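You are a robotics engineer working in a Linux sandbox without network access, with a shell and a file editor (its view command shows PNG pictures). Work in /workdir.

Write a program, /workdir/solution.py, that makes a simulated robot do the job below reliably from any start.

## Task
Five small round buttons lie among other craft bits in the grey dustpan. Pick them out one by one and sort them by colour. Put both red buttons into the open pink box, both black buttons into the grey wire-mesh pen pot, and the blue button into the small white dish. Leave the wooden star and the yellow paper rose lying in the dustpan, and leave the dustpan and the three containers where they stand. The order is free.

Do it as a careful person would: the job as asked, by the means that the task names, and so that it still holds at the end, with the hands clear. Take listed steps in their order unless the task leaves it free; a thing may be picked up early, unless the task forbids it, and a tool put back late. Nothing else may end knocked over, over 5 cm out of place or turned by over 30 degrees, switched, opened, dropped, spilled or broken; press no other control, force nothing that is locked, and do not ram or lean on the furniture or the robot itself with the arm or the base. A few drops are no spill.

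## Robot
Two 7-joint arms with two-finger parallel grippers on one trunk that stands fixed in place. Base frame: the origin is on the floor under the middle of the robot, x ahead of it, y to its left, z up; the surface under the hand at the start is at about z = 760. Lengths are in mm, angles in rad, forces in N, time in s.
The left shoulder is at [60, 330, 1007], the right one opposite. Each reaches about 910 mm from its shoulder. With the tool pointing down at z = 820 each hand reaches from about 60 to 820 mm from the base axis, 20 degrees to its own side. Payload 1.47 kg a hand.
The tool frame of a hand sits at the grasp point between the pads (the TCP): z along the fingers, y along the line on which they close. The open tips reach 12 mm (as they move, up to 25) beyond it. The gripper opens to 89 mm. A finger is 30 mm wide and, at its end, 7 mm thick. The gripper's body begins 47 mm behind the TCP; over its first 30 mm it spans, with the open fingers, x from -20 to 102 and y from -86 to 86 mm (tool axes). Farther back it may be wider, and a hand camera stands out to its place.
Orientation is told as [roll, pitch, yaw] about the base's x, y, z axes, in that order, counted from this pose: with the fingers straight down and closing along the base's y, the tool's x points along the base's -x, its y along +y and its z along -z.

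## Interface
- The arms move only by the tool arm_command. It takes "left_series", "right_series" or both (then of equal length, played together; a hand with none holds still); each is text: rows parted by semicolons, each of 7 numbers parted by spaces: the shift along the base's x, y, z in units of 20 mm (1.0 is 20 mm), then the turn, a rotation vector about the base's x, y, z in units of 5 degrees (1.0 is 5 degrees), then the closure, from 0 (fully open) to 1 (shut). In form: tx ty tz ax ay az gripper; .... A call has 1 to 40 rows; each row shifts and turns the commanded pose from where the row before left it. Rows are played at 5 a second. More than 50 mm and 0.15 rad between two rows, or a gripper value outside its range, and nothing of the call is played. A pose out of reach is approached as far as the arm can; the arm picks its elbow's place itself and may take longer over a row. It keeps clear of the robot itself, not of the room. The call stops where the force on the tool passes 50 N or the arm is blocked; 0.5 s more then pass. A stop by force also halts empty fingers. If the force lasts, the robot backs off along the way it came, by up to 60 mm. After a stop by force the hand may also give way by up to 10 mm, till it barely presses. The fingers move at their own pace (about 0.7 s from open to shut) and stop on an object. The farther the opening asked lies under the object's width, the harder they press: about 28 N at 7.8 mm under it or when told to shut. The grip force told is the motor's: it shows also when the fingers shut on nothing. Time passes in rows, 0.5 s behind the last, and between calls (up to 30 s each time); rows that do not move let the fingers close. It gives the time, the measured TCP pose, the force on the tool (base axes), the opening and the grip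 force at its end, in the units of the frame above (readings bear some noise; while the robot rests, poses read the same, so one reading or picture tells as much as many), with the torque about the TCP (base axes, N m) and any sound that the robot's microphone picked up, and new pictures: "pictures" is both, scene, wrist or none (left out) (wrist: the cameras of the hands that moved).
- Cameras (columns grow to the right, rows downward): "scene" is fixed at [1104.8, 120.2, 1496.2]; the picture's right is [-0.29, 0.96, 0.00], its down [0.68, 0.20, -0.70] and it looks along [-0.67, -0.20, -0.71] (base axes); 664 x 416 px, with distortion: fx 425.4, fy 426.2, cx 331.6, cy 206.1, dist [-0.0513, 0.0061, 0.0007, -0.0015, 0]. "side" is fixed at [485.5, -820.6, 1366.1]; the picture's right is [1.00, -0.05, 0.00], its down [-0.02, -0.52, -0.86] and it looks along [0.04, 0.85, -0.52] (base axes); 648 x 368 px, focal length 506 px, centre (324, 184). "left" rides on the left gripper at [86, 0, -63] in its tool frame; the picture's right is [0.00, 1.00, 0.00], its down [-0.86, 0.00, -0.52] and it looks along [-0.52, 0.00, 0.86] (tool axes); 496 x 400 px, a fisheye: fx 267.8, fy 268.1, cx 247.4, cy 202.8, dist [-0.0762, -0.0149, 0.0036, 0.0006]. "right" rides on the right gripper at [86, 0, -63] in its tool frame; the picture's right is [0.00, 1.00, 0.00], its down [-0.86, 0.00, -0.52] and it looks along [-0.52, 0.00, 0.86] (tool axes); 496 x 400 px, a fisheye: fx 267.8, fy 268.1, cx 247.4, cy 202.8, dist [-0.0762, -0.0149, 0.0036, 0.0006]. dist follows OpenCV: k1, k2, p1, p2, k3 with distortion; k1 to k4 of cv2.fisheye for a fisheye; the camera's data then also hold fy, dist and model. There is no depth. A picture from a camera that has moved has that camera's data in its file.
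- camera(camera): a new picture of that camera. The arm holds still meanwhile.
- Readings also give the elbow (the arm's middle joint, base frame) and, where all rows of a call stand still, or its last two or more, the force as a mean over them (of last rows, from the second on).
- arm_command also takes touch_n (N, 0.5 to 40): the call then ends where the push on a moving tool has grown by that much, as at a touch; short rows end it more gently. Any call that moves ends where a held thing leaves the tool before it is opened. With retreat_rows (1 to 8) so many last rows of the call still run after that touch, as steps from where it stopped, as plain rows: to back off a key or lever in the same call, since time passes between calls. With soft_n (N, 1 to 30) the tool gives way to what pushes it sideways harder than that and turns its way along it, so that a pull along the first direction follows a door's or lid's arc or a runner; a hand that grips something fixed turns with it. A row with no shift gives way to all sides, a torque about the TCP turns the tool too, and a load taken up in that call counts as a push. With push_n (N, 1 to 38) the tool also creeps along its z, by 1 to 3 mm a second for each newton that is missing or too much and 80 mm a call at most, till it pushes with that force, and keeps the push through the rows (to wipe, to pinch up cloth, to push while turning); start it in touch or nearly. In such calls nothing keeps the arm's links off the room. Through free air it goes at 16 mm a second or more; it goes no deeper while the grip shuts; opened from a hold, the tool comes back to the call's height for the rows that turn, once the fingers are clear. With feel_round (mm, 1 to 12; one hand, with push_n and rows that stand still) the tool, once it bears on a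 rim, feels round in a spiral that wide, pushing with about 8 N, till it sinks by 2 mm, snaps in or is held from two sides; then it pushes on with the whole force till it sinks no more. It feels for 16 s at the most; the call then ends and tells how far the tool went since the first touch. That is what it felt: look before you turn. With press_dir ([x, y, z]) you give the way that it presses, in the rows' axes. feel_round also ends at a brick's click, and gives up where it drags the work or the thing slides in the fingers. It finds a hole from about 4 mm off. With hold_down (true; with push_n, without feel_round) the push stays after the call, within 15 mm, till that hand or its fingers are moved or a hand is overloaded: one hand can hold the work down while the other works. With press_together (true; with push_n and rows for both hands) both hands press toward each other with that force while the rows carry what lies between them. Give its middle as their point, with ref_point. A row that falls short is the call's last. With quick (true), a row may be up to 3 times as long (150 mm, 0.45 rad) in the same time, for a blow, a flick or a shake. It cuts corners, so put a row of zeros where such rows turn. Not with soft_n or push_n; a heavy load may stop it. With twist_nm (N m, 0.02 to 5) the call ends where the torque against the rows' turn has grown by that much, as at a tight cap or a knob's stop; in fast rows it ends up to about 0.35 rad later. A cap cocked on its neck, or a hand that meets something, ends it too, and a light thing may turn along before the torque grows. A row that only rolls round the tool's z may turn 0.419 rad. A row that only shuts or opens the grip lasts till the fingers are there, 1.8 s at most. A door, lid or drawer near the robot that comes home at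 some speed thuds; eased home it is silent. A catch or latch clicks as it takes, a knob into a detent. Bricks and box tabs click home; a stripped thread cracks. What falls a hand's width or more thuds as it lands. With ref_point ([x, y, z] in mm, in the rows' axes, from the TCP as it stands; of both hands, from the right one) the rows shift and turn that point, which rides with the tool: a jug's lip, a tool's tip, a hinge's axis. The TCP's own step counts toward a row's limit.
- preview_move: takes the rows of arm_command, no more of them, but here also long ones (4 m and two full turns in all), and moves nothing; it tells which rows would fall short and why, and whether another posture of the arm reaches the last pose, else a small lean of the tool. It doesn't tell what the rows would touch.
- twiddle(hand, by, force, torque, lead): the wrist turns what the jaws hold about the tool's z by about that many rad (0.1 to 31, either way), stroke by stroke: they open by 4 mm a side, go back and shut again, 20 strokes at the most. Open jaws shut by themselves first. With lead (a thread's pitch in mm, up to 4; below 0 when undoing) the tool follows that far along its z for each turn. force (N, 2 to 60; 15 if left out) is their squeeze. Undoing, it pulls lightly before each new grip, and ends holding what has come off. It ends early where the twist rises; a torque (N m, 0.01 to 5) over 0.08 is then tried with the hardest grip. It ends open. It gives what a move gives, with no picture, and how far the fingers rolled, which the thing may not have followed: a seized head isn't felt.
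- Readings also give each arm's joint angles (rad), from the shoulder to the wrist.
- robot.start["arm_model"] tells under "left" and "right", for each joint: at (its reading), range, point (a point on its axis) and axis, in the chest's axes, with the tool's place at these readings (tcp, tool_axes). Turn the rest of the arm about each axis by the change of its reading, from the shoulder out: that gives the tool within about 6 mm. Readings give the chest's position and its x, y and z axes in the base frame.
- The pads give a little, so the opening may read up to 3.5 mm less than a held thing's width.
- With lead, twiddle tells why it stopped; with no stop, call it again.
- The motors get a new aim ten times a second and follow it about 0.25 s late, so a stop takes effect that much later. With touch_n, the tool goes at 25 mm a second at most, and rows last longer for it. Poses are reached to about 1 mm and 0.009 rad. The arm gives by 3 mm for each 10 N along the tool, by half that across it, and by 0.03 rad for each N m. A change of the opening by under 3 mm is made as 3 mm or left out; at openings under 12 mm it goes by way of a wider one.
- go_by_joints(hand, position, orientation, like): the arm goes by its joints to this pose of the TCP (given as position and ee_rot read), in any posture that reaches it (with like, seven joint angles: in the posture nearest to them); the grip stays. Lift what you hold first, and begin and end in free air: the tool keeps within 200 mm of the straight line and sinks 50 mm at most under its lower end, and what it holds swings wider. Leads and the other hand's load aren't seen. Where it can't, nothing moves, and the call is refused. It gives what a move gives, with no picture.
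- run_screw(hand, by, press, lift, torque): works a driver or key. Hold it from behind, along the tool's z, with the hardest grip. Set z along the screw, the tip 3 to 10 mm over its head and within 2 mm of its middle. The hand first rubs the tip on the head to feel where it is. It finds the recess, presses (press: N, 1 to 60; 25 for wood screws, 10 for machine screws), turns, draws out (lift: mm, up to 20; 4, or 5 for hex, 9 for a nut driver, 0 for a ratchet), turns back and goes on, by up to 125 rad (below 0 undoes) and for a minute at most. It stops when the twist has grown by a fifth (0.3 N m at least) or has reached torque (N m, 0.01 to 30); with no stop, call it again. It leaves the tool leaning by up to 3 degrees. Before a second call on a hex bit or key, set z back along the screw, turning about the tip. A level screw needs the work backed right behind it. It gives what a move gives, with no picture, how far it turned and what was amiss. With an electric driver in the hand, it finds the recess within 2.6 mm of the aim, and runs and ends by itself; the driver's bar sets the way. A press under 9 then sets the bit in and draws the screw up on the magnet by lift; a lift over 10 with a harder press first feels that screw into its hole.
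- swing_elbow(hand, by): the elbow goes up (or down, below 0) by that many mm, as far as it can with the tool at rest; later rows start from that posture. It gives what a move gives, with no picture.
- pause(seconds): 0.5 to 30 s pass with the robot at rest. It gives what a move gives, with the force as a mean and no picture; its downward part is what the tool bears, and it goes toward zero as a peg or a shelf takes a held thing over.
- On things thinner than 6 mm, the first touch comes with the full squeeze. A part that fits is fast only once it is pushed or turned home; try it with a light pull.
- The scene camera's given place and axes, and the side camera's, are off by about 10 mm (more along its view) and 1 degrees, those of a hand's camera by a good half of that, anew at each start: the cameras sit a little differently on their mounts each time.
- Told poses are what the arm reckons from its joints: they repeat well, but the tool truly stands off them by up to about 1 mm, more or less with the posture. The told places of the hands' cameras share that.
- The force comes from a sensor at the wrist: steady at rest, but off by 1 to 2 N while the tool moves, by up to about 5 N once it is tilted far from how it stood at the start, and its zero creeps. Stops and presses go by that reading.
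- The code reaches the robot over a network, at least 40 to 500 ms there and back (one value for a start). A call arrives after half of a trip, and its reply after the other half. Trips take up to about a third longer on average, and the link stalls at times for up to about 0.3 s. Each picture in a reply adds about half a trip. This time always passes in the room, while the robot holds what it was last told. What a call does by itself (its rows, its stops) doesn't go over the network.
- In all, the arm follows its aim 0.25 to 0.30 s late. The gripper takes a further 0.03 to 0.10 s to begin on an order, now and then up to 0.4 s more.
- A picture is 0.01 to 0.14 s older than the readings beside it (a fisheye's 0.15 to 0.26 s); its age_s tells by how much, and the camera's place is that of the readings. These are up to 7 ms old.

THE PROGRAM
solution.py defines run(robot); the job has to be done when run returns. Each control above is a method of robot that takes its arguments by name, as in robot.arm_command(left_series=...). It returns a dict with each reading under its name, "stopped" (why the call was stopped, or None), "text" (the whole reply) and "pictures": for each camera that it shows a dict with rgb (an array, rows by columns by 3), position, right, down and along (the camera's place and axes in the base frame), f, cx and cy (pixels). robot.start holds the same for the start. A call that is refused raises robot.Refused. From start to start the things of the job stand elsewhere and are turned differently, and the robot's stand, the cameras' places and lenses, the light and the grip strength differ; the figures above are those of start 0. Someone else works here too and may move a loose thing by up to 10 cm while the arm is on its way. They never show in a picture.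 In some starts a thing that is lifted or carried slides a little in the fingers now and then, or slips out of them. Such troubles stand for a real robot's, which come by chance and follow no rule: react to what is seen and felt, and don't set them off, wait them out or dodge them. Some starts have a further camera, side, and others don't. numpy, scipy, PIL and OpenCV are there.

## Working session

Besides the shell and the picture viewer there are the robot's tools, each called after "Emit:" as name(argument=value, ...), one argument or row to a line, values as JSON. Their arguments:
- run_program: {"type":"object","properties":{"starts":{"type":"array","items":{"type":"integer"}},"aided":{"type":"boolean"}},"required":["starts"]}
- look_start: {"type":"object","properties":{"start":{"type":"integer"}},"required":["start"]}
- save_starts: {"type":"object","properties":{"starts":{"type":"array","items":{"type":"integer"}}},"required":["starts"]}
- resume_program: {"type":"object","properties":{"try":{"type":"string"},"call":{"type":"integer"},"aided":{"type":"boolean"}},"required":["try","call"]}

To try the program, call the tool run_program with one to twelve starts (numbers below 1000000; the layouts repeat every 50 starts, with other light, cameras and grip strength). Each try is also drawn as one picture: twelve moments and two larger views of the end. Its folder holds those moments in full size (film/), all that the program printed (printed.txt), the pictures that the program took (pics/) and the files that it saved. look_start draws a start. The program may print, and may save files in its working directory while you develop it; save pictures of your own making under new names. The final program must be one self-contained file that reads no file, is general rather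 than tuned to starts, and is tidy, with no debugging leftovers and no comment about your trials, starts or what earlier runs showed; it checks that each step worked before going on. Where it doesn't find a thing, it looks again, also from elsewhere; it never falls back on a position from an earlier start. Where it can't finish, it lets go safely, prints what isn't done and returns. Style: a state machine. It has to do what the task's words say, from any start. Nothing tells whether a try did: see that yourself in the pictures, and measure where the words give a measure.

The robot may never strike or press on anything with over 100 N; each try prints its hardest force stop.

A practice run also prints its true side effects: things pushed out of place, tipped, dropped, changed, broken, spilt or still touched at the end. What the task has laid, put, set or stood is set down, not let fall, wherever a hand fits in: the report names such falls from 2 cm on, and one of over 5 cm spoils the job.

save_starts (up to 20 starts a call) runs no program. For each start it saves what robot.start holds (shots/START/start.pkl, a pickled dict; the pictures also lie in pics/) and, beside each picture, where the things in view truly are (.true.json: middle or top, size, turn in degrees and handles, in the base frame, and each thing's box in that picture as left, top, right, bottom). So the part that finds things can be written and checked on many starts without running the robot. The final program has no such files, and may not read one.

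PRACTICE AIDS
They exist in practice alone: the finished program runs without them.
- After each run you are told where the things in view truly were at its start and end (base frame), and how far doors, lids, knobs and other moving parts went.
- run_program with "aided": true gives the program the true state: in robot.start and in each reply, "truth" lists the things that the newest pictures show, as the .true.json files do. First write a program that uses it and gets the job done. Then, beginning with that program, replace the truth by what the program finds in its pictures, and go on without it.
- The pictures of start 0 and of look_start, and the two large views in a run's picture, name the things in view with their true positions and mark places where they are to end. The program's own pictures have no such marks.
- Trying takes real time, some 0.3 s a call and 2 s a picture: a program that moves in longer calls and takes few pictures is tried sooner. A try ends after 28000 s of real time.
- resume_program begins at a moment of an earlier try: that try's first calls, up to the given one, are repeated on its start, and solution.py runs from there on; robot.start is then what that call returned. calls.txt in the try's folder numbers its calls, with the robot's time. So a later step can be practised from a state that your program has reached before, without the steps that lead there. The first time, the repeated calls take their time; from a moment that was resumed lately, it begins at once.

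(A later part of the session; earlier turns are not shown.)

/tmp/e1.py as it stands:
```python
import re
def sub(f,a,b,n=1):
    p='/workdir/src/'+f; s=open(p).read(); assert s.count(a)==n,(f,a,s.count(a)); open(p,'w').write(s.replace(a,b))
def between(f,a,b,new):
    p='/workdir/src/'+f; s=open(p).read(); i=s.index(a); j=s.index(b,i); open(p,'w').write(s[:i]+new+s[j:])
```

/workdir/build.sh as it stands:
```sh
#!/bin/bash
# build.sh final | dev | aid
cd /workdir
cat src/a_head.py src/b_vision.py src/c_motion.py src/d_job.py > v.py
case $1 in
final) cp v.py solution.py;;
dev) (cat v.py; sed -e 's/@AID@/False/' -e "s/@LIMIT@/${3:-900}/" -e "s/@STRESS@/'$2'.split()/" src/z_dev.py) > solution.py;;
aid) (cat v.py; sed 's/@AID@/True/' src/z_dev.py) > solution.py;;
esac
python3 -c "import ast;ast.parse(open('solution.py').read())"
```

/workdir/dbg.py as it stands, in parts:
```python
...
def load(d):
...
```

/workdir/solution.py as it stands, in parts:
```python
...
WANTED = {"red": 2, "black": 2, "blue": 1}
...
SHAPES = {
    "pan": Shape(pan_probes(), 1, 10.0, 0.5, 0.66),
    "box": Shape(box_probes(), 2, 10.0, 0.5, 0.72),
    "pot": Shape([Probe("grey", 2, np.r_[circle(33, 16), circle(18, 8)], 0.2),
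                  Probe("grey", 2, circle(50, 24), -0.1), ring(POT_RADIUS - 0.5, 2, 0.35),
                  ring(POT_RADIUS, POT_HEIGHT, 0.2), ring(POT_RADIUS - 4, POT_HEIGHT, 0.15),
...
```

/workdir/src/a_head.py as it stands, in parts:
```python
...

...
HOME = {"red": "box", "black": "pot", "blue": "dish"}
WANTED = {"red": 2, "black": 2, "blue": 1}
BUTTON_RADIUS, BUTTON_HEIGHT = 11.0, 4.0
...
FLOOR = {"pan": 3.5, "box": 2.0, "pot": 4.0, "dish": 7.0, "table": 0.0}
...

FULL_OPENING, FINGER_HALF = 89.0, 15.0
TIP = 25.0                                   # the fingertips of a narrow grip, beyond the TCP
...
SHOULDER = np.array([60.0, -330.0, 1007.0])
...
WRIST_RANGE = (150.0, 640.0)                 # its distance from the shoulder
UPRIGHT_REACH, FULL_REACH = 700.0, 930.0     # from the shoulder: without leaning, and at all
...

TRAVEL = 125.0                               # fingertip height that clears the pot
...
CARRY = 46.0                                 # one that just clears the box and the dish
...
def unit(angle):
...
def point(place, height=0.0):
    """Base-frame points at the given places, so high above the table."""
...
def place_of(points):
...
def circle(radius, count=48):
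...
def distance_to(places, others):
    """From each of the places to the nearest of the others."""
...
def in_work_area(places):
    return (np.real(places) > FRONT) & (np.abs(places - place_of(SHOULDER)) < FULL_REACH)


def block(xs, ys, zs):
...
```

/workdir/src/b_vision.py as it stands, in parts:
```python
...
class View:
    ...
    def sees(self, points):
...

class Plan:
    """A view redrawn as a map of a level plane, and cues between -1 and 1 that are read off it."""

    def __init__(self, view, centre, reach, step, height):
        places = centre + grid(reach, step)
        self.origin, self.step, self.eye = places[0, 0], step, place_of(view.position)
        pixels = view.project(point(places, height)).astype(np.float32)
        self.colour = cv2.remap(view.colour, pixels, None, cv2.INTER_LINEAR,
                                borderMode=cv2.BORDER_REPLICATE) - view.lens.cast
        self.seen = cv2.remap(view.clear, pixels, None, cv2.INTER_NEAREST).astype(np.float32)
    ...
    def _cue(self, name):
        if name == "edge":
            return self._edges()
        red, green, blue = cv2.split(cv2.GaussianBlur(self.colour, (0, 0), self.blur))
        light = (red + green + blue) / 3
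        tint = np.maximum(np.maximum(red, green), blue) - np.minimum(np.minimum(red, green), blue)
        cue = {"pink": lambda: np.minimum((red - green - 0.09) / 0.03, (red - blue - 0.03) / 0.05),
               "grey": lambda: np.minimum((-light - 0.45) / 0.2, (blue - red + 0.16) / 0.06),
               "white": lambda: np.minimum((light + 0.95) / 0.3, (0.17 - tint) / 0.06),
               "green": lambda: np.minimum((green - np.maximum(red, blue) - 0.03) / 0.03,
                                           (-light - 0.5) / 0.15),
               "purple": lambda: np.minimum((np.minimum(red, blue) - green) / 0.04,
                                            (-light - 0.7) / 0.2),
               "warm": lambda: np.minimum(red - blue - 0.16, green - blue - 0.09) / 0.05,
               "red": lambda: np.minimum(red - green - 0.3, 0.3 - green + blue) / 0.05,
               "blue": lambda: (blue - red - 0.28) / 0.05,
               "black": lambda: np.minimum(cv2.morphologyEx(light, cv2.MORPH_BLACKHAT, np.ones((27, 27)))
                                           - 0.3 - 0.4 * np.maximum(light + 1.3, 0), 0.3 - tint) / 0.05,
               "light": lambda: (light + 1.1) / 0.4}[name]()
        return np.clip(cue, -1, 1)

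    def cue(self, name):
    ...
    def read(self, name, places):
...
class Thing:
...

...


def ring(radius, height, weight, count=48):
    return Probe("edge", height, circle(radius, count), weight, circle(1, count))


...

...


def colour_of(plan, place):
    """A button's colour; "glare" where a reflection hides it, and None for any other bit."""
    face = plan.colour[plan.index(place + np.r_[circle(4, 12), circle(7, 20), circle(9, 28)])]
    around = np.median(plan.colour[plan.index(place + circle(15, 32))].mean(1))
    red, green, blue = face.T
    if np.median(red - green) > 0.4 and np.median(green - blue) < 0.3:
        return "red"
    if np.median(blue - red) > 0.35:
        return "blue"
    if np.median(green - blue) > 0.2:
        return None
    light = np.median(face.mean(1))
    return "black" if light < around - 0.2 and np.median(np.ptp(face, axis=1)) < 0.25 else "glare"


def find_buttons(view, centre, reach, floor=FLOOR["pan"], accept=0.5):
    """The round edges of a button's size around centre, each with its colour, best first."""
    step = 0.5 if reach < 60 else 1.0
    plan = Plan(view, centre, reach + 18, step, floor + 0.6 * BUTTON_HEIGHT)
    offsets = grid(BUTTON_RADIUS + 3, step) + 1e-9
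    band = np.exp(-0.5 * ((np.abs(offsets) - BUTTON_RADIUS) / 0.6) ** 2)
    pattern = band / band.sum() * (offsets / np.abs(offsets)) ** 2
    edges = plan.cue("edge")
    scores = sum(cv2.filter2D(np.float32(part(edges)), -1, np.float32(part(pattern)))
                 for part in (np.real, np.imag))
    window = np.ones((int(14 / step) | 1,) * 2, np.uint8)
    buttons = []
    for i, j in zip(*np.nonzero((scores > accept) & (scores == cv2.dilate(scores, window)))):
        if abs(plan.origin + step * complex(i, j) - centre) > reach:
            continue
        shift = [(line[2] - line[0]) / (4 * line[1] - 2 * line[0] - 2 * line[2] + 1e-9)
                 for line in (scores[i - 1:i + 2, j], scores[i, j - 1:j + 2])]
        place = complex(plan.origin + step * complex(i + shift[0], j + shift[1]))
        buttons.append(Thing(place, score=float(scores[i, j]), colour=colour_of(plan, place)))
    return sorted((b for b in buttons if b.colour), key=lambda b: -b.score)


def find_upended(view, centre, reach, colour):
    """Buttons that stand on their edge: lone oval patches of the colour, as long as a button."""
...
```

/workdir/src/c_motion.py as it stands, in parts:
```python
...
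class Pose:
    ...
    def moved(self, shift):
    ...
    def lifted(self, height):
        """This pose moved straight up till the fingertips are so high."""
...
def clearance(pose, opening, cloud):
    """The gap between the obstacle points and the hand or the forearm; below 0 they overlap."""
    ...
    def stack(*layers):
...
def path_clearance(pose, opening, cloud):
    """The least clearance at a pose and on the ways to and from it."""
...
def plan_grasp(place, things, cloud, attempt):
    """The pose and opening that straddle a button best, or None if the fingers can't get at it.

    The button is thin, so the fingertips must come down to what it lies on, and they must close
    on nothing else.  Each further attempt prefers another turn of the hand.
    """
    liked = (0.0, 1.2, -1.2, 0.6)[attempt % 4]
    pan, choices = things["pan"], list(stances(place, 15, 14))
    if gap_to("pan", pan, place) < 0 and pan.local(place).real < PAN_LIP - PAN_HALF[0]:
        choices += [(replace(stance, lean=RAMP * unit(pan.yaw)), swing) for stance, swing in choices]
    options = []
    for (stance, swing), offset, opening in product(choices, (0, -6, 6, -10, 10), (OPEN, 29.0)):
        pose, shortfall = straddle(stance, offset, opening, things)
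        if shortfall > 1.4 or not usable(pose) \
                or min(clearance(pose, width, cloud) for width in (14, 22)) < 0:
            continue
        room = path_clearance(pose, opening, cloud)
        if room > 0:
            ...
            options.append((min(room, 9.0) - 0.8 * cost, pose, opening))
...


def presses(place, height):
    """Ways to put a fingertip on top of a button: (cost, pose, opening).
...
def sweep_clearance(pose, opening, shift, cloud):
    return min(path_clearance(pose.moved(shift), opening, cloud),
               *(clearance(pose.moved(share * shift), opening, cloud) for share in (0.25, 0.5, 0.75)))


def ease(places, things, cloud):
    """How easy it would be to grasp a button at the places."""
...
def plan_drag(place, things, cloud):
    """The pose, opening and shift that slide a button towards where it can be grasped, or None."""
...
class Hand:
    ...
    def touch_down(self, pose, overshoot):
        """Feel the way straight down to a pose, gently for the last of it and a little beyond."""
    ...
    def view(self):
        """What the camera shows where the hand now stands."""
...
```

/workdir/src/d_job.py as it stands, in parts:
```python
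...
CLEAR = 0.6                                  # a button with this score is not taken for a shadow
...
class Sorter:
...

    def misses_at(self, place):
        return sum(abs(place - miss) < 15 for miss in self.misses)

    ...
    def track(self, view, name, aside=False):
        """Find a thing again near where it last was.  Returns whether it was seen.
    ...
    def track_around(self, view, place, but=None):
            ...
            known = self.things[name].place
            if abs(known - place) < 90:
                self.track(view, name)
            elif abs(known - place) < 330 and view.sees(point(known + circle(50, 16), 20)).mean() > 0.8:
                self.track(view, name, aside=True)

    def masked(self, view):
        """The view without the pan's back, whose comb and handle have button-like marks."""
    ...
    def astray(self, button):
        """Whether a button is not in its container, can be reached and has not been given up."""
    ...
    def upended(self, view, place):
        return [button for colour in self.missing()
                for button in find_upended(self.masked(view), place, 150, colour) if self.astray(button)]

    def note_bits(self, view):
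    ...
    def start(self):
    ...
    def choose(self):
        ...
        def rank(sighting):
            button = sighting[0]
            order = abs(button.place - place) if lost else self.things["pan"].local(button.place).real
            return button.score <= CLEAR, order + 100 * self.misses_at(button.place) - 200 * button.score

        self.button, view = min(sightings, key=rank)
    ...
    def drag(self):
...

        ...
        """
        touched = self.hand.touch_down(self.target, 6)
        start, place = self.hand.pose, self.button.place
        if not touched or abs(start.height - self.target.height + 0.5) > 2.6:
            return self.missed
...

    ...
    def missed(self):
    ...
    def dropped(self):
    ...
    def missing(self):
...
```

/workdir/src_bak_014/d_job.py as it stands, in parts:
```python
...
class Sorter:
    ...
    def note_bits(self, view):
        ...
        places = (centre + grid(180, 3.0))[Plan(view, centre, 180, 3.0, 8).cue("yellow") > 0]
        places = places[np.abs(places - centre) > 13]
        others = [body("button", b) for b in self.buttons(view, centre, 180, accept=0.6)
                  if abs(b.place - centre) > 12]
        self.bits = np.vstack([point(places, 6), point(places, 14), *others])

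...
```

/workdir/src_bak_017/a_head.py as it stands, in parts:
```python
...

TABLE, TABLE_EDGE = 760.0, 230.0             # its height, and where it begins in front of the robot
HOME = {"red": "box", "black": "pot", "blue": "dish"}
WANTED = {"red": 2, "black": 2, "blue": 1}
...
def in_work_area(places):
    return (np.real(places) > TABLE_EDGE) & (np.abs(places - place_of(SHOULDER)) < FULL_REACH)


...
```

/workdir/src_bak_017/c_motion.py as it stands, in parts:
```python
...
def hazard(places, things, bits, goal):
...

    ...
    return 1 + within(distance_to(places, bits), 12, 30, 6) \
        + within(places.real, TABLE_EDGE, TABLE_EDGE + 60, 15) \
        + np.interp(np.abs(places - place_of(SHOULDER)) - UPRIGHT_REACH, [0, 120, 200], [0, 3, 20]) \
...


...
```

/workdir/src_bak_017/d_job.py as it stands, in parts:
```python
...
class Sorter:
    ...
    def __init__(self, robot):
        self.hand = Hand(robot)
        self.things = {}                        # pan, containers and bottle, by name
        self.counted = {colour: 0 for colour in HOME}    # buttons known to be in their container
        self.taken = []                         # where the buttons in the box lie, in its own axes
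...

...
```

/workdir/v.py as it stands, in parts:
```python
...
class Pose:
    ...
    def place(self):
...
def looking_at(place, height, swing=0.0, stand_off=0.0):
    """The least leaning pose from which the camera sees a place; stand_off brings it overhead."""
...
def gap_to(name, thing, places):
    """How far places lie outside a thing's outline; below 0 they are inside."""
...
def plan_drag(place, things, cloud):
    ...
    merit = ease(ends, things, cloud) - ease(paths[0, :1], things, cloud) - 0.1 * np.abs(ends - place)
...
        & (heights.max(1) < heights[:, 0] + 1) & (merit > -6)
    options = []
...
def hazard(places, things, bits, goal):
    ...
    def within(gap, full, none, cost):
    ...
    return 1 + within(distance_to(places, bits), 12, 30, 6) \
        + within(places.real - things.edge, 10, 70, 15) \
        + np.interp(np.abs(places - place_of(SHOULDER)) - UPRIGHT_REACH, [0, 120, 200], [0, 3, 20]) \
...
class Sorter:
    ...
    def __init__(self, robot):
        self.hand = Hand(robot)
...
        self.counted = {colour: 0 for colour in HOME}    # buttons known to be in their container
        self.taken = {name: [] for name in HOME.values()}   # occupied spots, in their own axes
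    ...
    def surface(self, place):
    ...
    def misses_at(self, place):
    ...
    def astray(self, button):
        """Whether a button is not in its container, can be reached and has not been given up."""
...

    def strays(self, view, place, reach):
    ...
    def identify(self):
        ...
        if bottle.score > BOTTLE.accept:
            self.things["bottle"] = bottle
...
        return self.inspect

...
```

View /workdir/pics/a.png

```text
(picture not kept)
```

```bash
cd /workdir && grep -n "TABLE_EDGE" src/*.py && python3 - <<'E'
exec(open('/tmp/e1.py').read())
sub('a_head.py','''TABLE, TABLE_EDGE = 760.0, 230.0             # its height, and where it begins in front of the robot
''','''TABLE = 760.0                                # its height
''')
sub('a_head.py','''UPRIGHT_REACH, FULL_REACH = 700.0, 930.0     # from the shoulder: without leaning, and at all
''','''UPRIGHT_REACH, FULL_REACH = 700.0, 930.0     # from the shoulder: without leaning, and at all
FRONT = 220.0                                # nothing stands nearer to the robot than this
''')
sub('a_head.py','(np.real(places) > TABLE_EDGE)','(np.real(places) > FRONT)')
sub('b_vision.py','''def ring(radius, height, weight, count=48):''','''class Things(dict):
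    """The dustpan, the containers and the bottle by name, and the x at which the table begins."""
    edge = FRONT


def ring(radius, height, weight, count=48):''')
sub('b_vision.py','''def colour_of(plan, place):''','''def find_table_edge(views):
    """The farthest of the long straight edges that run across just in front of the robot."""
    plans = [Plan(view, complex(FRONT, -230), 200, 2.0, 0) for view in views]
    strength = sum(plan.cue("edge").real.sum(1) for plan in plans) \\
        / np.maximum(sum(plan.seen.sum(1) for plan in plans), 100)
    xs = plans[0].origin.real + 2.0 * np.flatnonzero(strength > 0.45)
    return max(FRONT, xs.max(initial=0.0) - 2)


def colour_of(plan, place):''')
sub('c_motion.py','''    free = (room.min(1) >= np.minimum(room[:, 0], 15) - 2.5) & (ends.real > TABLE_EDGE + 40) \\
''','''    safe = (ends.real > things.edge + 40) | (gap_to("pan", things["pan"], ends) < -30)
    free = safe & (room.min(1) >= np.minimum(room[:, 0], 15) - 2.5) \\
''')
sub('c_motion.py','within(places.real, TABLE_EDGE, TABLE_EDGE + 60, 15)','within(places.real - things.edge, 10, 70, 15)')
sub('d_job.py','''        self.things = {}                        # pan, containers and bottle, by name
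''','''        self.things = Things()
''')
sub('d_job.py','''        return self.surface(button.place) not in ("pot", HOME.get(button.colour)) \\
            and button.place.real > TABLE_EDGE and looking_at(button.place, CARRY).in_reach \\
            and self.misses_at(button.place) < 5
''','''        surface = self.surface(button.place)
        return surface not in ("pot", HOME.get(button.colour)) \\
            and (surface != "table" or button.place.real > self.things.edge) \\
            and looking_at(button.place, CARRY).in_reach and self.misses_at(button.place) < 5
''')
sub('d_job.py','''            self.things["bottle"] = bottle
''','''            self.things["bottle"] = bottle
        self.things.edge = find_table_edge(self.survey_views)
''')
E
./build.sh dev ""; grep -n TABLE_EDGE v.py; cat > /tmp/s10.py <<'E'
import sys; sys.path.insert(0,'/workdir')
from dbg import *
for d in sorted(glob.glob('/workdir/runs/01[6-9]*')):
    Vs=[V for V in load(d) if V.e['state']=='survey'][:5 if d.split('/')[-1]>'018' else 4]
    T={k:v.Thing(*t) for k,t in Vs[-1].e['T'].items()}; true=T['bottle'].place.real-605
    P=[v.Plan(V,220-230j,200,2.0,0) for V in Vs]
    prof=sum(p.cue('edge').real.sum(1) for p in P)/np.maximum(sum(p.seen.sum(1) for p in P),100); xs=P[0].origin.real+2*np.arange(len(prof))
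    print(d[-3:],'%+.0f'%(v.find_table_edge(Vs)-true),'%.2f/%.2f'%(prof[abs(xs-true)<6].max(),prof[xs>true+14].max()),end=' | ')
E
python3 /tmp/s10.py
```

```text
src/a_head.py:20:TABLE, TABLE_EDGE = 760.0, 230.0             # its height, and where it begins in front of the robot
src/a_head.py:111:    return (np.real(places) > TABLE_EDGE) & (np.abs(places - place_of(SHOULDER)) < FULL_REACH)
src/c_motion.py:260:    free = (room.min(1) >= np.minimum(room[:, 0], 15) - 2.5) & (ends.real > TABLE_EDGE + 40) \
src/c_motion.py:306:        + within(places.real, TABLE_EDGE, TABLE_EDGE + 60, 15) \
src/d_job.py:127:            and button.place.real > TABLE_EDGE and looking_at(button.place, CARRY).in_reach \
102 +4 0.91/0.01 | 103 +4 0.87/0.23 | 106 +2 0.90/0.04 | 107 +4 0.86/-0.03 | 108 +2 0.90/0.14 | 109 +2 0.83/0.14 | 110 +0 0.91/0.19 | 111 +4 0.80/0.34 | 112 +4 0.91/0.25 | 113 +2 0.89/0.06 | 114 +2 0.73/0.05 | 115 +2 0.84/0.10 | 116 +4 0.91/0.02 | 118 +4 0.85/0.27 | 119 +4 0.87/0.09 | 120 +2 0.80/0.08 | 121 +2 0.72/-0.00 | 122 +4 0.78/0.22 | 123 +2 0.84/0.15 | 125 +4 0.93/0.04 | 126 +2 0.79/0.15 | 129 +4 0.89/0.13 | 130 +2 0.90/0.20 | 132 +4 0.90/0.04 | 118 +4 0.78/0.24 | 119 +4 0.88/0.10 | 121 +2 0.64/0.01 | 132 +4 0.85/0.07 | 134 +2 0.89/-0.01 | 136 +4 0.94/0.05 | 137 +0 0.58/-0.03 | 138 +2 0.87/-0.03 | 139 +4 0.95/0.00 | 140 +2 0.88/0.10 | 141 +4 0.81/0.14 | 144 +0 0.81/0.03 | 145 +2 0.82/0.02 | 147 +2 0.78/0.19 | 148 +2 0.81/0.17 | 151 +2 0.84/0.12 | 152 +2 0.90/0.01 | 153 +2 0.85/0.19 | 156 +4 0.85/0.04 | 157 +2 0.83/0.01 | 158 +0 0.90/0.13 | 159 +2 0.78/0.18 | 160 +0 0.92/0.19 | 161 +4 0.82/0.33 | 
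```

```bash
cd /workdir && awk 'length>100{print FILENAME":"FNR":"$0}' src/[a-d]*.py
```

```text
src/a_head.py:32:LIP = ([0, 41, 45, 50], [0, 7, 5, FLOOR["pan"]])                # the pan's floor, from its edge inward
src/a_head.py:33:SEAT = ([-11, 11, 41, 59], [0, 1.9, 7, FLOOR["pan"]])           # the underside of a button lying there
src/b_vision.py:48:            parts.append(np.vstack([block((-14, 14), side * (half + np.array([0, 22])), (tip - 42,)),
src/b_vision.py:107:               "black": lambda: np.minimum(cv2.morphologyEx(light, cv2.MORPH_BLACKHAT, np.ones((27, 27)))
src/b_vision.py:108:                                           - 0.3 - 0.4 * np.maximum(light + 1.3, 0), 0.3 - tint) / 0.05,
src/b_vision.py:218:    """For each place: the mean cue under a probe, the share of it in view, and whether it applies."""
src/c_motion.py:102:    local = local[(np.abs(local[:, 1]) < 105) & (np.abs(local[:, 0]) < 45 - 1.5 * local[:, 2]), None]
src/c_motion.py:119:        return stack(*[(side + 1j * y, slope * share) for y in (-b + 1, b - 1) for share in (0.4, 1)],
src/c_motion.py:205:        choices += [(replace(stance, lean=RAMP * unit(pan.yaw)), swing) for stance, swing in choices]
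src/c_motion.py:240:               *(clearance(pose.moved(share * shift), opening, cloud) for share in (0.25, 0.5, 0.75)))
src/c_motion.py:259:    merit = ease(ends, things, cloud) - ease(paths[0, :1], things, cloud) - 0.1 * np.abs(ends - place)
src/c_motion.py:264:    for cost, pose, opening in sorted(presses(place, heights[0, 0] + BUTTON_HEIGHT), key=lambda p: p[0]):
src/c_motion.py:308:        + np.interp(np.abs(places - place_of(SHOULDER)) - UPRIGHT_REACH, [0, 120, 200], [0, 3, 20]) \
src/c_motion.py:309:        + within(np.abs(gaps["pan"]), 12, 35, 1) * np.interp(along, [10, 30, 110, 200], [1, 3, 5, 40]) \
src/d_job.py:13:    """The state machine.  Each state is a method that returns the next state, or None at the end."""
src/d_job.py:108:            elif abs(known - place) < 330 and view.sees(point(known + circle(50, 16), 20)).mean() > 0.8:
src/d_job.py:136:                for button in find_upended(self.masked(view), place, 150, colour) if self.astray(button)]
src/d_job.py:142:        places = places[(np.abs(places - centre) > 13) & (gap_to("box", self.things["box"], places) > 15)]
src/d_job.py:163:            best = max(best, [thing.local(place) for place in seen if gap_to(name, thing, place) < -9],
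src/d_job.py:256:            order = abs(button.place - place) if lost else self.things["pan"].local(button.place).real
src/d_job.py:257:            return button.score <= CLEAR, order + 100 * self.misses_at(button.place) - 200 * button.score
src/d_job.py:269:            drag = plan_drag(place, self.things, cloud) if grasp is None or tried in (2, 4) else None
src/d_job.py:293:        seen = [b for b in find_upended(view, place, 40, self.button.colour) if abs(b.place - place) < 10]
src/d_job.py:316:            goal = start.moved(point(place) - point(self.button.place)).lifted(self.hand.pose.height)
src/d_job.py:325:        if not self.hand.touch_down(self.target, 6) or self.hand.pose.height > self.target.height + 4:
```

```bash
cd /workdir && cp -r src src_bak_019 && python3 - <<'E'
exec(open('/tmp/e1.py').read())
A,B,C,D='a_head.py','b_vision.py','c_motion.py','d_job.py'
between(A,'LIP = ([0, 41','FULL_OPENING, FINGER_HALF','''LIP = ([0, 41, 45, 50], [0, 7, 5, FLOOR["pan"]])           # the pan's floor, from its edge inward
SEAT = ([-11, 11, 41, 59], [0, 1.9, 7, FLOOR["pan"]])      # the underside of a button lying there
RAMP = 0.17                                                # the slope of the lip

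''')
sub(B,'''            parts.append(np.vstack([block((-14, 14), side * (half + np.array([0, 22])), (tip - 42,)),
''','''            parts.append(np.vstack([block((-14, 14), (side * half, side * (half + 22)), [tip - 42]),
''')
between(B,'''               "black": lambda''','''               "light": lambda''','''               "black": lambda: np.minimum(hollows(light) - 0.3 - 0.4 * np.maximum(light + 1.3, 0),
                                           0.3 - tint) / 0.05,
''')
sub(B,'''class Plan:
''','''def hollows(light):
    """How much darker than their surroundings small patches are."""
    return cv2.morphologyEx(light, cv2.MORPH_BLACKHAT, np.ones((27, 27)))


class Plan:
''')
sub(B,'''"""For each place: the mean cue under a probe, the share of it in view, and whether it applies."""''','''"""For each place: the mean cue under a probe, its share in view, and whether it applies."""''')
sub(C,'''    local = local[(np.abs(local[:, 1]) < 105) & (np.abs(local[:, 0]) < 45 - 1.5 * local[:, 2]), None]
''','''    near = (np.abs(local[:, 1]) < 105) & (np.abs(local[:, 0]) < 45 - 1.5 * local[:, 2])
    local = local[near, None]
''')
sub(C,'''        return stack(*[(side + 1j * y, slope * share) for y in (-b + 1, b - 1) for share in (0.4, 1)],
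                     (back, 20),''','''        sides = [(side + 1j * y, slope * share) for y in (-b + 1, b - 1) for share in (0.4, 1)]
        return stack(*sides, (back, 20),''')
sub(C,'''        choices += [(replace(stance, lean=RAMP * unit(pan.yaw)), swing) for stance, swing in choices]
''','''        slope = RAMP * unit(pan.yaw)
        choices += [(replace(stance, lean=slope), swing) for stance, swing in choices]
''')
sub(C,'''    return min(path_clearance(pose.moved(shift), opening, cloud),
               *(clearance(pose.moved(share * shift), opening, cloud) for share in (0.25, 0.5, 0.75)))
''','''    midway = [clearance(pose.moved(share * shift), opening, cloud) for share in (0.25, 0.5, 0.75)]
    return min(path_clearance(pose.moved(shift), opening, cloud), *midway)
''')
sub(C,'''    merit = ease(ends, things, cloud) - ease(paths[0, :1], things, cloud) - 0.1 * np.abs(ends - place)
''','''    gain = ease(ends, things, cloud) - ease(paths[0, :1], things, cloud)
    merit = gain - 0.1 * np.abs(ends - place)
''')
sub(C,'''    options = []
    for cost, pose, opening in sorted(presses(place, heights[0, 0] + BUTTON_HEIGHT), key=lambda p: p[0]):
''','''    top, options = heights[0, 0] + BUTTON_HEIGHT, []
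    for cost, pose, opening in sorted(presses(place, top), key=lambda press: press[0]):
''')
sub(C,'''    return 1 + within(distance_to(places, bits), 12, 30, 6) \\
''','''    far = np.abs(places - place_of(SHOULDER)) - UPRIGHT_REACH
    pan_wall = np.interp(along, [10, 30, 110, 200], [1, 3, 5, 40])
    return 1 + within(distance_to(places, bits), 12, 30, 6) \\
''')
sub(C,'np.interp(np.abs(places - place_of(SHOULDER)) - UPRIGHT_REACH, [0, 120, 200], [0, 3, 20])','np.interp(far, [0, 120, 200], [0, 3, 20])')
sub(C,'12, 35, 1) * np.interp(along, [10, 30, 110, 200], [1, 3, 5, 40])','12, 35, 1) * pan_wall')
sub(D,'"""The state machine.  Each state is a method that returns the next state, or None at the end."""','"""The state machine.  Each state is a method that returns the next one, or None at the end."""')
sub(D,'''            if abs(known - place) < 90:
                self.track(view, name)
            elif abs(known - place) < 330 and view.sees(point(known + circle(50, 16), 20)).mean() > 0.8:
''','''            in_view = view.sees(point(known + circle(50, 16), 20)).mean() > 0.8
            if abs(known - place) < 90:
                self.track(view, name)
            elif abs(known - place) < 330 and in_view:
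''')
sub(D,'''        return [button for colour in self.missing()
                for button in find_upended(self.masked(view), place, 150, colour) if self.astray(button)]
''','''        view = self.masked(view)
        return [button for colour in self.missing()
                for button in find_upended(view, place, 150, colour) if self.astray(button)]
''')
sub(D,'''        places = places[(np.abs(places - centre) > 13) & (gap_to("box", self.things["box"], places) > 15)]
''','''        places = places[np.abs(places - centre) > 13]
        places = places[gap_to("box", self.things["box"], places) > 15]
''')
sub(D,'''            best = max(best, [thing.local(place) for place in seen if gap_to(name, thing, place) < -9],
                       key=len)
''','''            inside = [thing.local(place) for place in seen if gap_to(name, thing, place) < -9]
            best = max(best, inside, key=len)
''')
sub(D,'''            button = sighting[0]
            order = abs(button.place - place) if lost else self.things["pan"].local(button.place).real
            return button.score <= CLEAR, order + 100 * self.misses_at(button.place) - 200 * button.score
''','''            where, score = sighting[0].place, sighting[0].score
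            order = abs(where - place) if lost else self.things["pan"].local(where).real
            return score <= CLEAR, order + 100 * self.misses_at(where) - 200 * score
''')
sub(D,'''            drag = plan_drag(place, self.things, cloud) if grasp is None or tried in (2, 4) else None
''','''            awkward = grasp is None or tried in (2, 4)
            drag = plan_drag(place, self.things, cloud) if awkward else None
''')
sub(D,'''        seen = [b for b in find_upended(view, place, 40, self.button.colour) if abs(b.place - place) < 10]
''','''        seen = [button for button in find_upended(view, place, 40, self.button.colour)
                if abs(button.place - place) < 10]
''')
sub(D,'''            goal = start.moved(point(place) - point(self.button.place)).lifted(self.hand.pose.height)
''','''            shift = point(place) - point(self.button.place)
            goal = start.moved(shift).lifted(self.hand.pose.height)
''')
sub(D,'''        if not self.hand.touch_down(self.target, 6) or self.hand.pose.height > self.target.height + 4:
''','''        touched = self.hand.touch_down(self.target, 6)
        if not touched or self.hand.pose.height > self.target.height + 4:
''')
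sub(B,'''        shift = [(line[2] - line[0]) / (4 * line[1] - 2 * line[0] - 2 * line[2] + 1e-9)
                 for line in (''','''        shift = [(after - before) / (4 * peak - 2 * before - 2 * after + 1e-9)
                 for before, peak, after in (''')
E
awk 'length>100{print FILENAME":"FNR":"$0}' src/[a-d]*.py; ./build.sh final; sed -n '/^    # ---- states/,$p' solution.py
```

```text
    # ---- states

    def start(self):
        self.hand.park_left()
        self.hand.grip(OPEN)
        return self.survey

    def survey(self):
        """Photograph the table from above; later rounds do it from other sides."""
        self.rounds["survey"] += 1
        if self.rounds["survey"] > 5:
            self.problems.append("the dustpan or a container could not be found")
            return self.finish
        swing, height = ((0.0, 300), (-0.9, 240), (0.9, 240))[(self.rounds["survey"] - 1) % 3]
        self.survey_views = [self.look(place, height, swing) for place in SURVEY]
        balance(self.hand.lens, self.survey_views, WORK_AREA[0])
        self.decoys = []
        return self.identify

    def identify(self):
        """Find the dustpan in the survey and, once the camera is calibrated, the rest."""
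        names = list(SHAPES) if self.calibrated else ["pan"]
        for index, name in enumerate(names):
            found = self.discover(name, names[:index])
            if found.score < (SHAPES[name].confirm if name == "pot" else SHAPES[name].accept):
                return self.survey
            self.things[name] = found
        if not self.calibrated:
            return self.calibrate
        bottle = max((match(view, BOTTLE, *WORK_AREA) for view in self.survey_views),
                     key=lambda thing: thing.score)
        if bottle.score > BOTTLE.accept:
            self.things["bottle"] = bottle
        self.things.edge = find_table_edge(self.survey_views)
        return self.inspect

    def inspect(self):
        """The wire-mesh pot is easily mistaken from afar: make sure of it from above."""
        place = self.things["pot"].place
        for swing in (0.0, 0.9, -0.9):
            found = self.locate(self.look(place, 150, swing, 70), "pot", place, 130)
            if found.score >= SHAPES["pot"].accept:
                self.things["pot"] = found
                return self.choose if self.hand.empty else self.carry
        self.decoys.append(place)
        return self.identify if len(self.decoys) < 3 else self.survey

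    def calibrate(self):
        """See the buttons from several sides, to learn how the camera sits on the hand."""
        self.rounds["calibrate"] += 1
        twist = 0.4 * (self.rounds["calibrate"] - 1)
        views = []
        for spot, height, swing in ((0, 190, 0.0), (30j, 130, 1.4), (-20 - 30j, 130, -0.2),
                                    (20, 135, -1.6)):
            views.append(self.look(self.things["pan"].world(spot), height, swing - twist))
            if len(views) == 1 and not self.track(views[0], "pan"):
                return self.survey
        agreed = calibrate(self.hand.lens, views, self.things["pan"].place)
        self.calibrated = agreed or self.rounds["calibrate"] >= 3
        return self.identify if self.calibrated else self.calibrate

    def choose(self):
        """Look for a button to fetch: one that was lost, or else the foremost in the dustpan.

        A faint one is only taken if its colour is missing and no other side shows a clearer one.
        """
        lost, self.lost = self.lost, None
        sightings = []
        for swing in (0.0, -1.0, 1.0):
            place = (lost or self.things["pan"]).place
            view = self.look(place, 165, swing)
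            self.track_around(view, place)
            strays = self.strays(view, (lost or self.things["pan"]).place, 170)
            sightings += [(b, view) for b in strays if b.colour in ([lost.colour] if lost else HOME)
                          and (b.score > CLEAR or b.colour in self.missing())]
            if any(b.score > CLEAR for b, _ in sightings) or not (strays or self.missing()):
                break
        if lost and not sightings:              # it may have fallen into its own container
            before = self.counted[lost.colour]
            self.counted[lost.colour] = max(before, self.contents(lost.colour, before + 1))
            return self.choose
        if not sightings:
            return self.audit

        def rank(sighting):
            where, score = sighting[0].place, sighting[0].score
            order = abs(where - place) if lost else self.things["pan"].local(where).real
            return score <= CLEAR, order + 100 * self.misses_at(where) - 200 * score

        self.button, view = min(sightings, key=rank)
        self.note_bits(view)
        return self.reach

    def reach(self):
        """Bring the fingers over the button, and aim them from close by unless a wall hides it."""
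        place, tried = self.button.place, self.misses_at(self.button.place)
        walls = self.obstacles()
        for cloud in (np.vstack([walls, self.bits]), walls):       # it may lie on top of a bit
            grasp = plan_grasp(place, self.things, cloud, tried)
            awkward = grasp is None or tried in (2, 4)
            drag = plan_drag(place, self.things, cloud) if awkward else None
            if grasp or drag:
                break
        if drag:
            pose, self.hand.opening, self.pull = drag
        elif grasp:
            pose, self.hand.opening = grasp
        else:
            return self.missed
        if not self.travel(pose) or self.hand.feel(pose.backed(AIM), look=True):
            return self.missed
        near = [b.place for b in self.buttons(self.hand.view(), place, 20, accept=0.35,
                                              floor=ground(self.things, place, SEAT))
                if b.colour in (self.button.colour, "glare") and abs(b.place - place) < 8]
        if not near and distance_to(place, place_of(walls)) > 32:
            return self.missed
        self.target = pose.moved(point(near[0]) - point(place)) if near and not drag else pose
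        return self.drag if drag else self.grasp

    def topple(self):
        """Make sure from overhead that a button stands on its edge, and push it over."""
        place = self.button.place
        self.misses += [place] * 2
        view = self.look(place, TRAVEL, 0.4, 50)
        seen = [button for button in find_upended(view, place, 40, self.button.colour)
                if abs(button.place - place) < 10]
        if not seen:
            return self.search
        plan = plan_topple(seen[0], self.things, np.vstack([self.obstacles(), self.bits]))
        if plan:
            pose, self.hand.opening, shift = plan
            if self.travel(pose):
                self.hand.feel(pose.lifted(CARRY), pose, pose.moved(shift))
        self.lose(place)
        return self.choose

    def drag(self):
        """Slide a button that the fingers can't straddle to where they can, with a light press.

        It goes in short stages, and ends if the fingertip drops off the button.
        """
        touched = self.hand.touch_down(self.target, 6)
        start, place = self.hand.pose, self.button.place
        if not touched or abs(start.height - self.target.height + 0.5) > 2.6:
            return self.missed
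        self.misses.append(place)
        above = start.height - ground(self.things, place, SEAT)
        for place in line(place, place + complex(place_of(self.pull)), 9)[1:]:
            shift = point(place) - point(self.button.place)
            goal = start.moved(shift).lifted(self.hand.pose.height)
            moved = self.hand.move(goal, step=3, push_n=4.0, press_dir=[0, 0, -1])
            if not moved or self.hand.pose.height < ground(self.things, place, SEAT) + above - 2.5:
                break
        self.lose(complex(place))
        return self.choose

    def grasp(self):
        """Touch down beside the button, pinch it by its edge and lift it."""
        touched = self.hand.touch_down(self.target, 6)
        if not touched or self.hand.pose.height > self.target.height + 4:
            return self.missed
        opening = self.hand.opening
        self.hand.grip(GRIP)
        if not self.hand.holding:
            self.hand.grip(opening)
            return self.missed
        self.hand.move(self.hand.pose.moved(10 * UP), step=5)
        return self.carry

    def missed(self):
        self.misses.append(self.button.place)
        if self.surface(self.button.place) != "pan":
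            self.lose(self.button.place)
        return self.choose

    def carry(self):
        """Take the button to just above its container's rim, and correct the aim from there.

        It is carried low and clear of the other containers, so that a slip does little harm.
        """
        name = HOME[self.button.colour]
        before = self.things[name]
        pose = plan_release(name, before, self.obstacles(), self.taken[name])
        if pose is None:
            self.problems.append(f"the {name} is out of reach")
            return self.finish
        here, gate = self.hand.pose, pose.lifted(GATE[name])
        route = plan_route(here.place, gate.place, self.things, place_of(self.bits), name)
        arrived = self.hand.holding and self.hand.move(*carry_poses(here, route, gate, self.things),
                                                       step=24, look=True)
        if not self.hand.holding:
            return self.dropped
        checked, self.relocated = self.relocated, False
        if not arrived or not (self.track(self.hand.view(), name) or checked):
            return self.relocate
        shift = self.things[name].place - before.place
        if abs(shift) > 14:
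            return self.carry
        self.target = pose if name == "box" else pose.moved(point(shift) - point(0))
        return self.lower

    def relocate(self):
        """The container is not where it was: look for it from higher up."""
        name = HOME[self.button.colour]
        for height, swing in ((165, 0.0), (220, 0.6), (220, -0.8)):
            view = self.look(self.things[name].place, height, swing, 70)
            if not self.hand.holding:
                return self.dropped
            if self.track(view, name):
                self.track_around(view, self.things[name].place, but=name)
                self.relocated = True
                return self.carry
        return self.survey

    def lower(self):
        """Go down till the button touches the floor or, in the pot, as deep as the hand fits."""
        name = HOME[self.button.colour]
        self.hand.touch_down(self.target, 0 if name == "pot" else 4)
        error = self.hand.pose.tip - self.target.tip
        there = abs(place_of(error)) < 8 + 15 * abs(self.target.lean) \
            and error[2] < (4 if name == "pot" else 14) + 2 * self.rounds["lower"]
        if there or not self.hand.holding:
            self.rounds["lower"] = 0
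            return self.release
        self.rounds["lower"] += 1
        self.taken[name].append(self.things[name].local(self.target.place))
        self.hand.move(self.hand.pose.lifted(GATE[name]))
        if self.rounds["lower"] > 8:
            self.problems.append(f"something blocks the way into the {name}")
            return self.finish
        return self.carry

    def release(self):
        """Let go, and see from above that the button lies in its container."""
        colour, spot = self.button.colour, self.hand.pose.place
        in_pot, before = HOME[colour] == "pot", self.counted[colour]
        self.hand.grip(RELEASE, rise=0.0 if in_pot else 1.0)
        seen = self.contents(colour, 1 if in_pot else before + 1)
        self.counted[colour] = before + 1 if in_pot and seen else seen
        if self.counted[colour] <= before:
            self.lose(spot)
        return self.choose

    def dropped(self):
        print(f"a {self.button.colour} button slipped out of the fingers")
        self.lose(self.hand.pose.place)
        self.hand.opening = OPEN
        return self.choose

    def audit(self):
        """The dustpan is empty: check that every container holds what it should.

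        In the narrow pot one button may hide the other.
        """
        for colour, name in HOME.items():
            hidden = name == "pot" and self.counted[colour] >= WANTED[colour]
            seen = self.contents(colour, 1 if hidden else WANTED[colour])
            self.counted[colour] = WANTED[colour] if hidden and seen else seen
        return self.search if self.missing() else self.finish

    def missing(self):
        return [colour for colour in HOME if self.counted[colour] < WANTED[colour]]

    def search(self):
        """Look for a button that is still missing: where one was lost, then all over the table."""
        if not self.itinerary:
            self.rounds["search"] += 1
            if self.rounds["search"] > 3:
                return self.finish
            self.itinerary = self.losses[::-1][:3] + SEARCH
        place = self.itinerary.pop(0)
        view = self.look(place, 190, (0.5, -0.8, 0.0)[self.rounds["search"] - 1])
        for button in self.strays(view, place, 200):
            if button.colour in self.missing():
                self.lost = button
                return self.choose
        upended = self.upended(view, place)
        if not upended:
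            return self.search
        self.button = upended[0]
        self.note_bits(view)
        return self.topple

    def finish(self):
        """Put down whatever is still held, take the hand clear and say what is left undone."""
        if self.hand.holding:
            pose = looking_at(self.things["pan"].world(-20), FLOOR["pan"])
            self.travel(pose)
            self.hand.touch_down(pose, 4)
            self.hand.grip(RELEASE, rise=1.0)
        self.travel(looking_at(450 - 200j, 280))
        return None

    def run(self):
        state = self.start
        for step in range(MAX_STEPS + 1):
            if step == MAX_STEPS:
                self.problems.append("gave up after too many attempts")
                state = self.finish
            try:
                state = state()
            except self.hand.robot.Refused as refusal:
                self.problems.append(f"the robot refused a move ({refusal})")
                state = None if state == self.finish else self.finish
            if state is None:
                break
        self.problems += [f"only {self.counted[colour]} of {WANTED[colour]} {colour} seen in the "
                          f"{HOME[colour]}" for colour in self.missing()]
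        print("not done: " + "; ".join(self.problems) if self.problems else "all buttons sorted")


def run(robot):
    Sorter(robot).run()
```

```bash
cd /workdir && grep -h -A1 "^INSPECT" runs/01[89]*/trace.txt >/dev/null; for f in runs/01[89]*/trace.txt; do grep -A3 "^INSPECT" $f | grep -o "score [0-9.]* err [0-9.]*" | head -1; done | sort | sed -n '1,4p;$p'; python3 - <<'E'
exec(open('/tmp/e1.py').read())
D='d_job.py'
sub(D,'''        """Find the dustpan in the survey and, once the camera is calibrated, the rest."""
''','''        """Find the dustpan in the survey and, once the camera is calibrated, the rest.

        A weaker fit will do for the pot, which is inspected next, or after several surveys.
        """
''')
sub(D,'''            if found.score < (SHAPES[name].confirm if name == "pot" else SHAPES[name].accept):
''','''            lenient = name == "pot" or self.rounds["survey"] > 3
            if found.score < (SHAPES[name].confirm if lenient else SHAPES[name].accept):
''')
sub(D,'''    def missing(self):
        return [colour for colour in HOME if self.counted[colour] < WANTED[colour]]

''','')
sub(D,'''    def misses_at(self, place):''','''    def missing(self):
        return [colour for colour in HOME if self.counted[colour] < WANTED[colour]]

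    def misses_at(self, place):''')
sub(D,'''    def start(self):
''','''    def start(self):
        """Take the left hand out of the way."""
''')
sub(D,'''    def missed(self):
''','''    def missed(self):
        """The attempt on the button failed: look for it afresh."""
''')
sub(D,'''    def dropped(self):
''','''    def dropped(self):
        """The button has left the fingers on the way: look for it where that happened."""
''')
E
./build.sh final; awk 'length>100' solution.py; wc -l solution.py; grep -n -i "truth\|pickle\|open(\|debug\|trial" solution.py
```

```text
score 0.64 err 1.1
score 0.67 err 3.2
score 0.68 err 0.5
score 0.69 err 0.5
score 0.80 err 1.1
1444 solution.py
```

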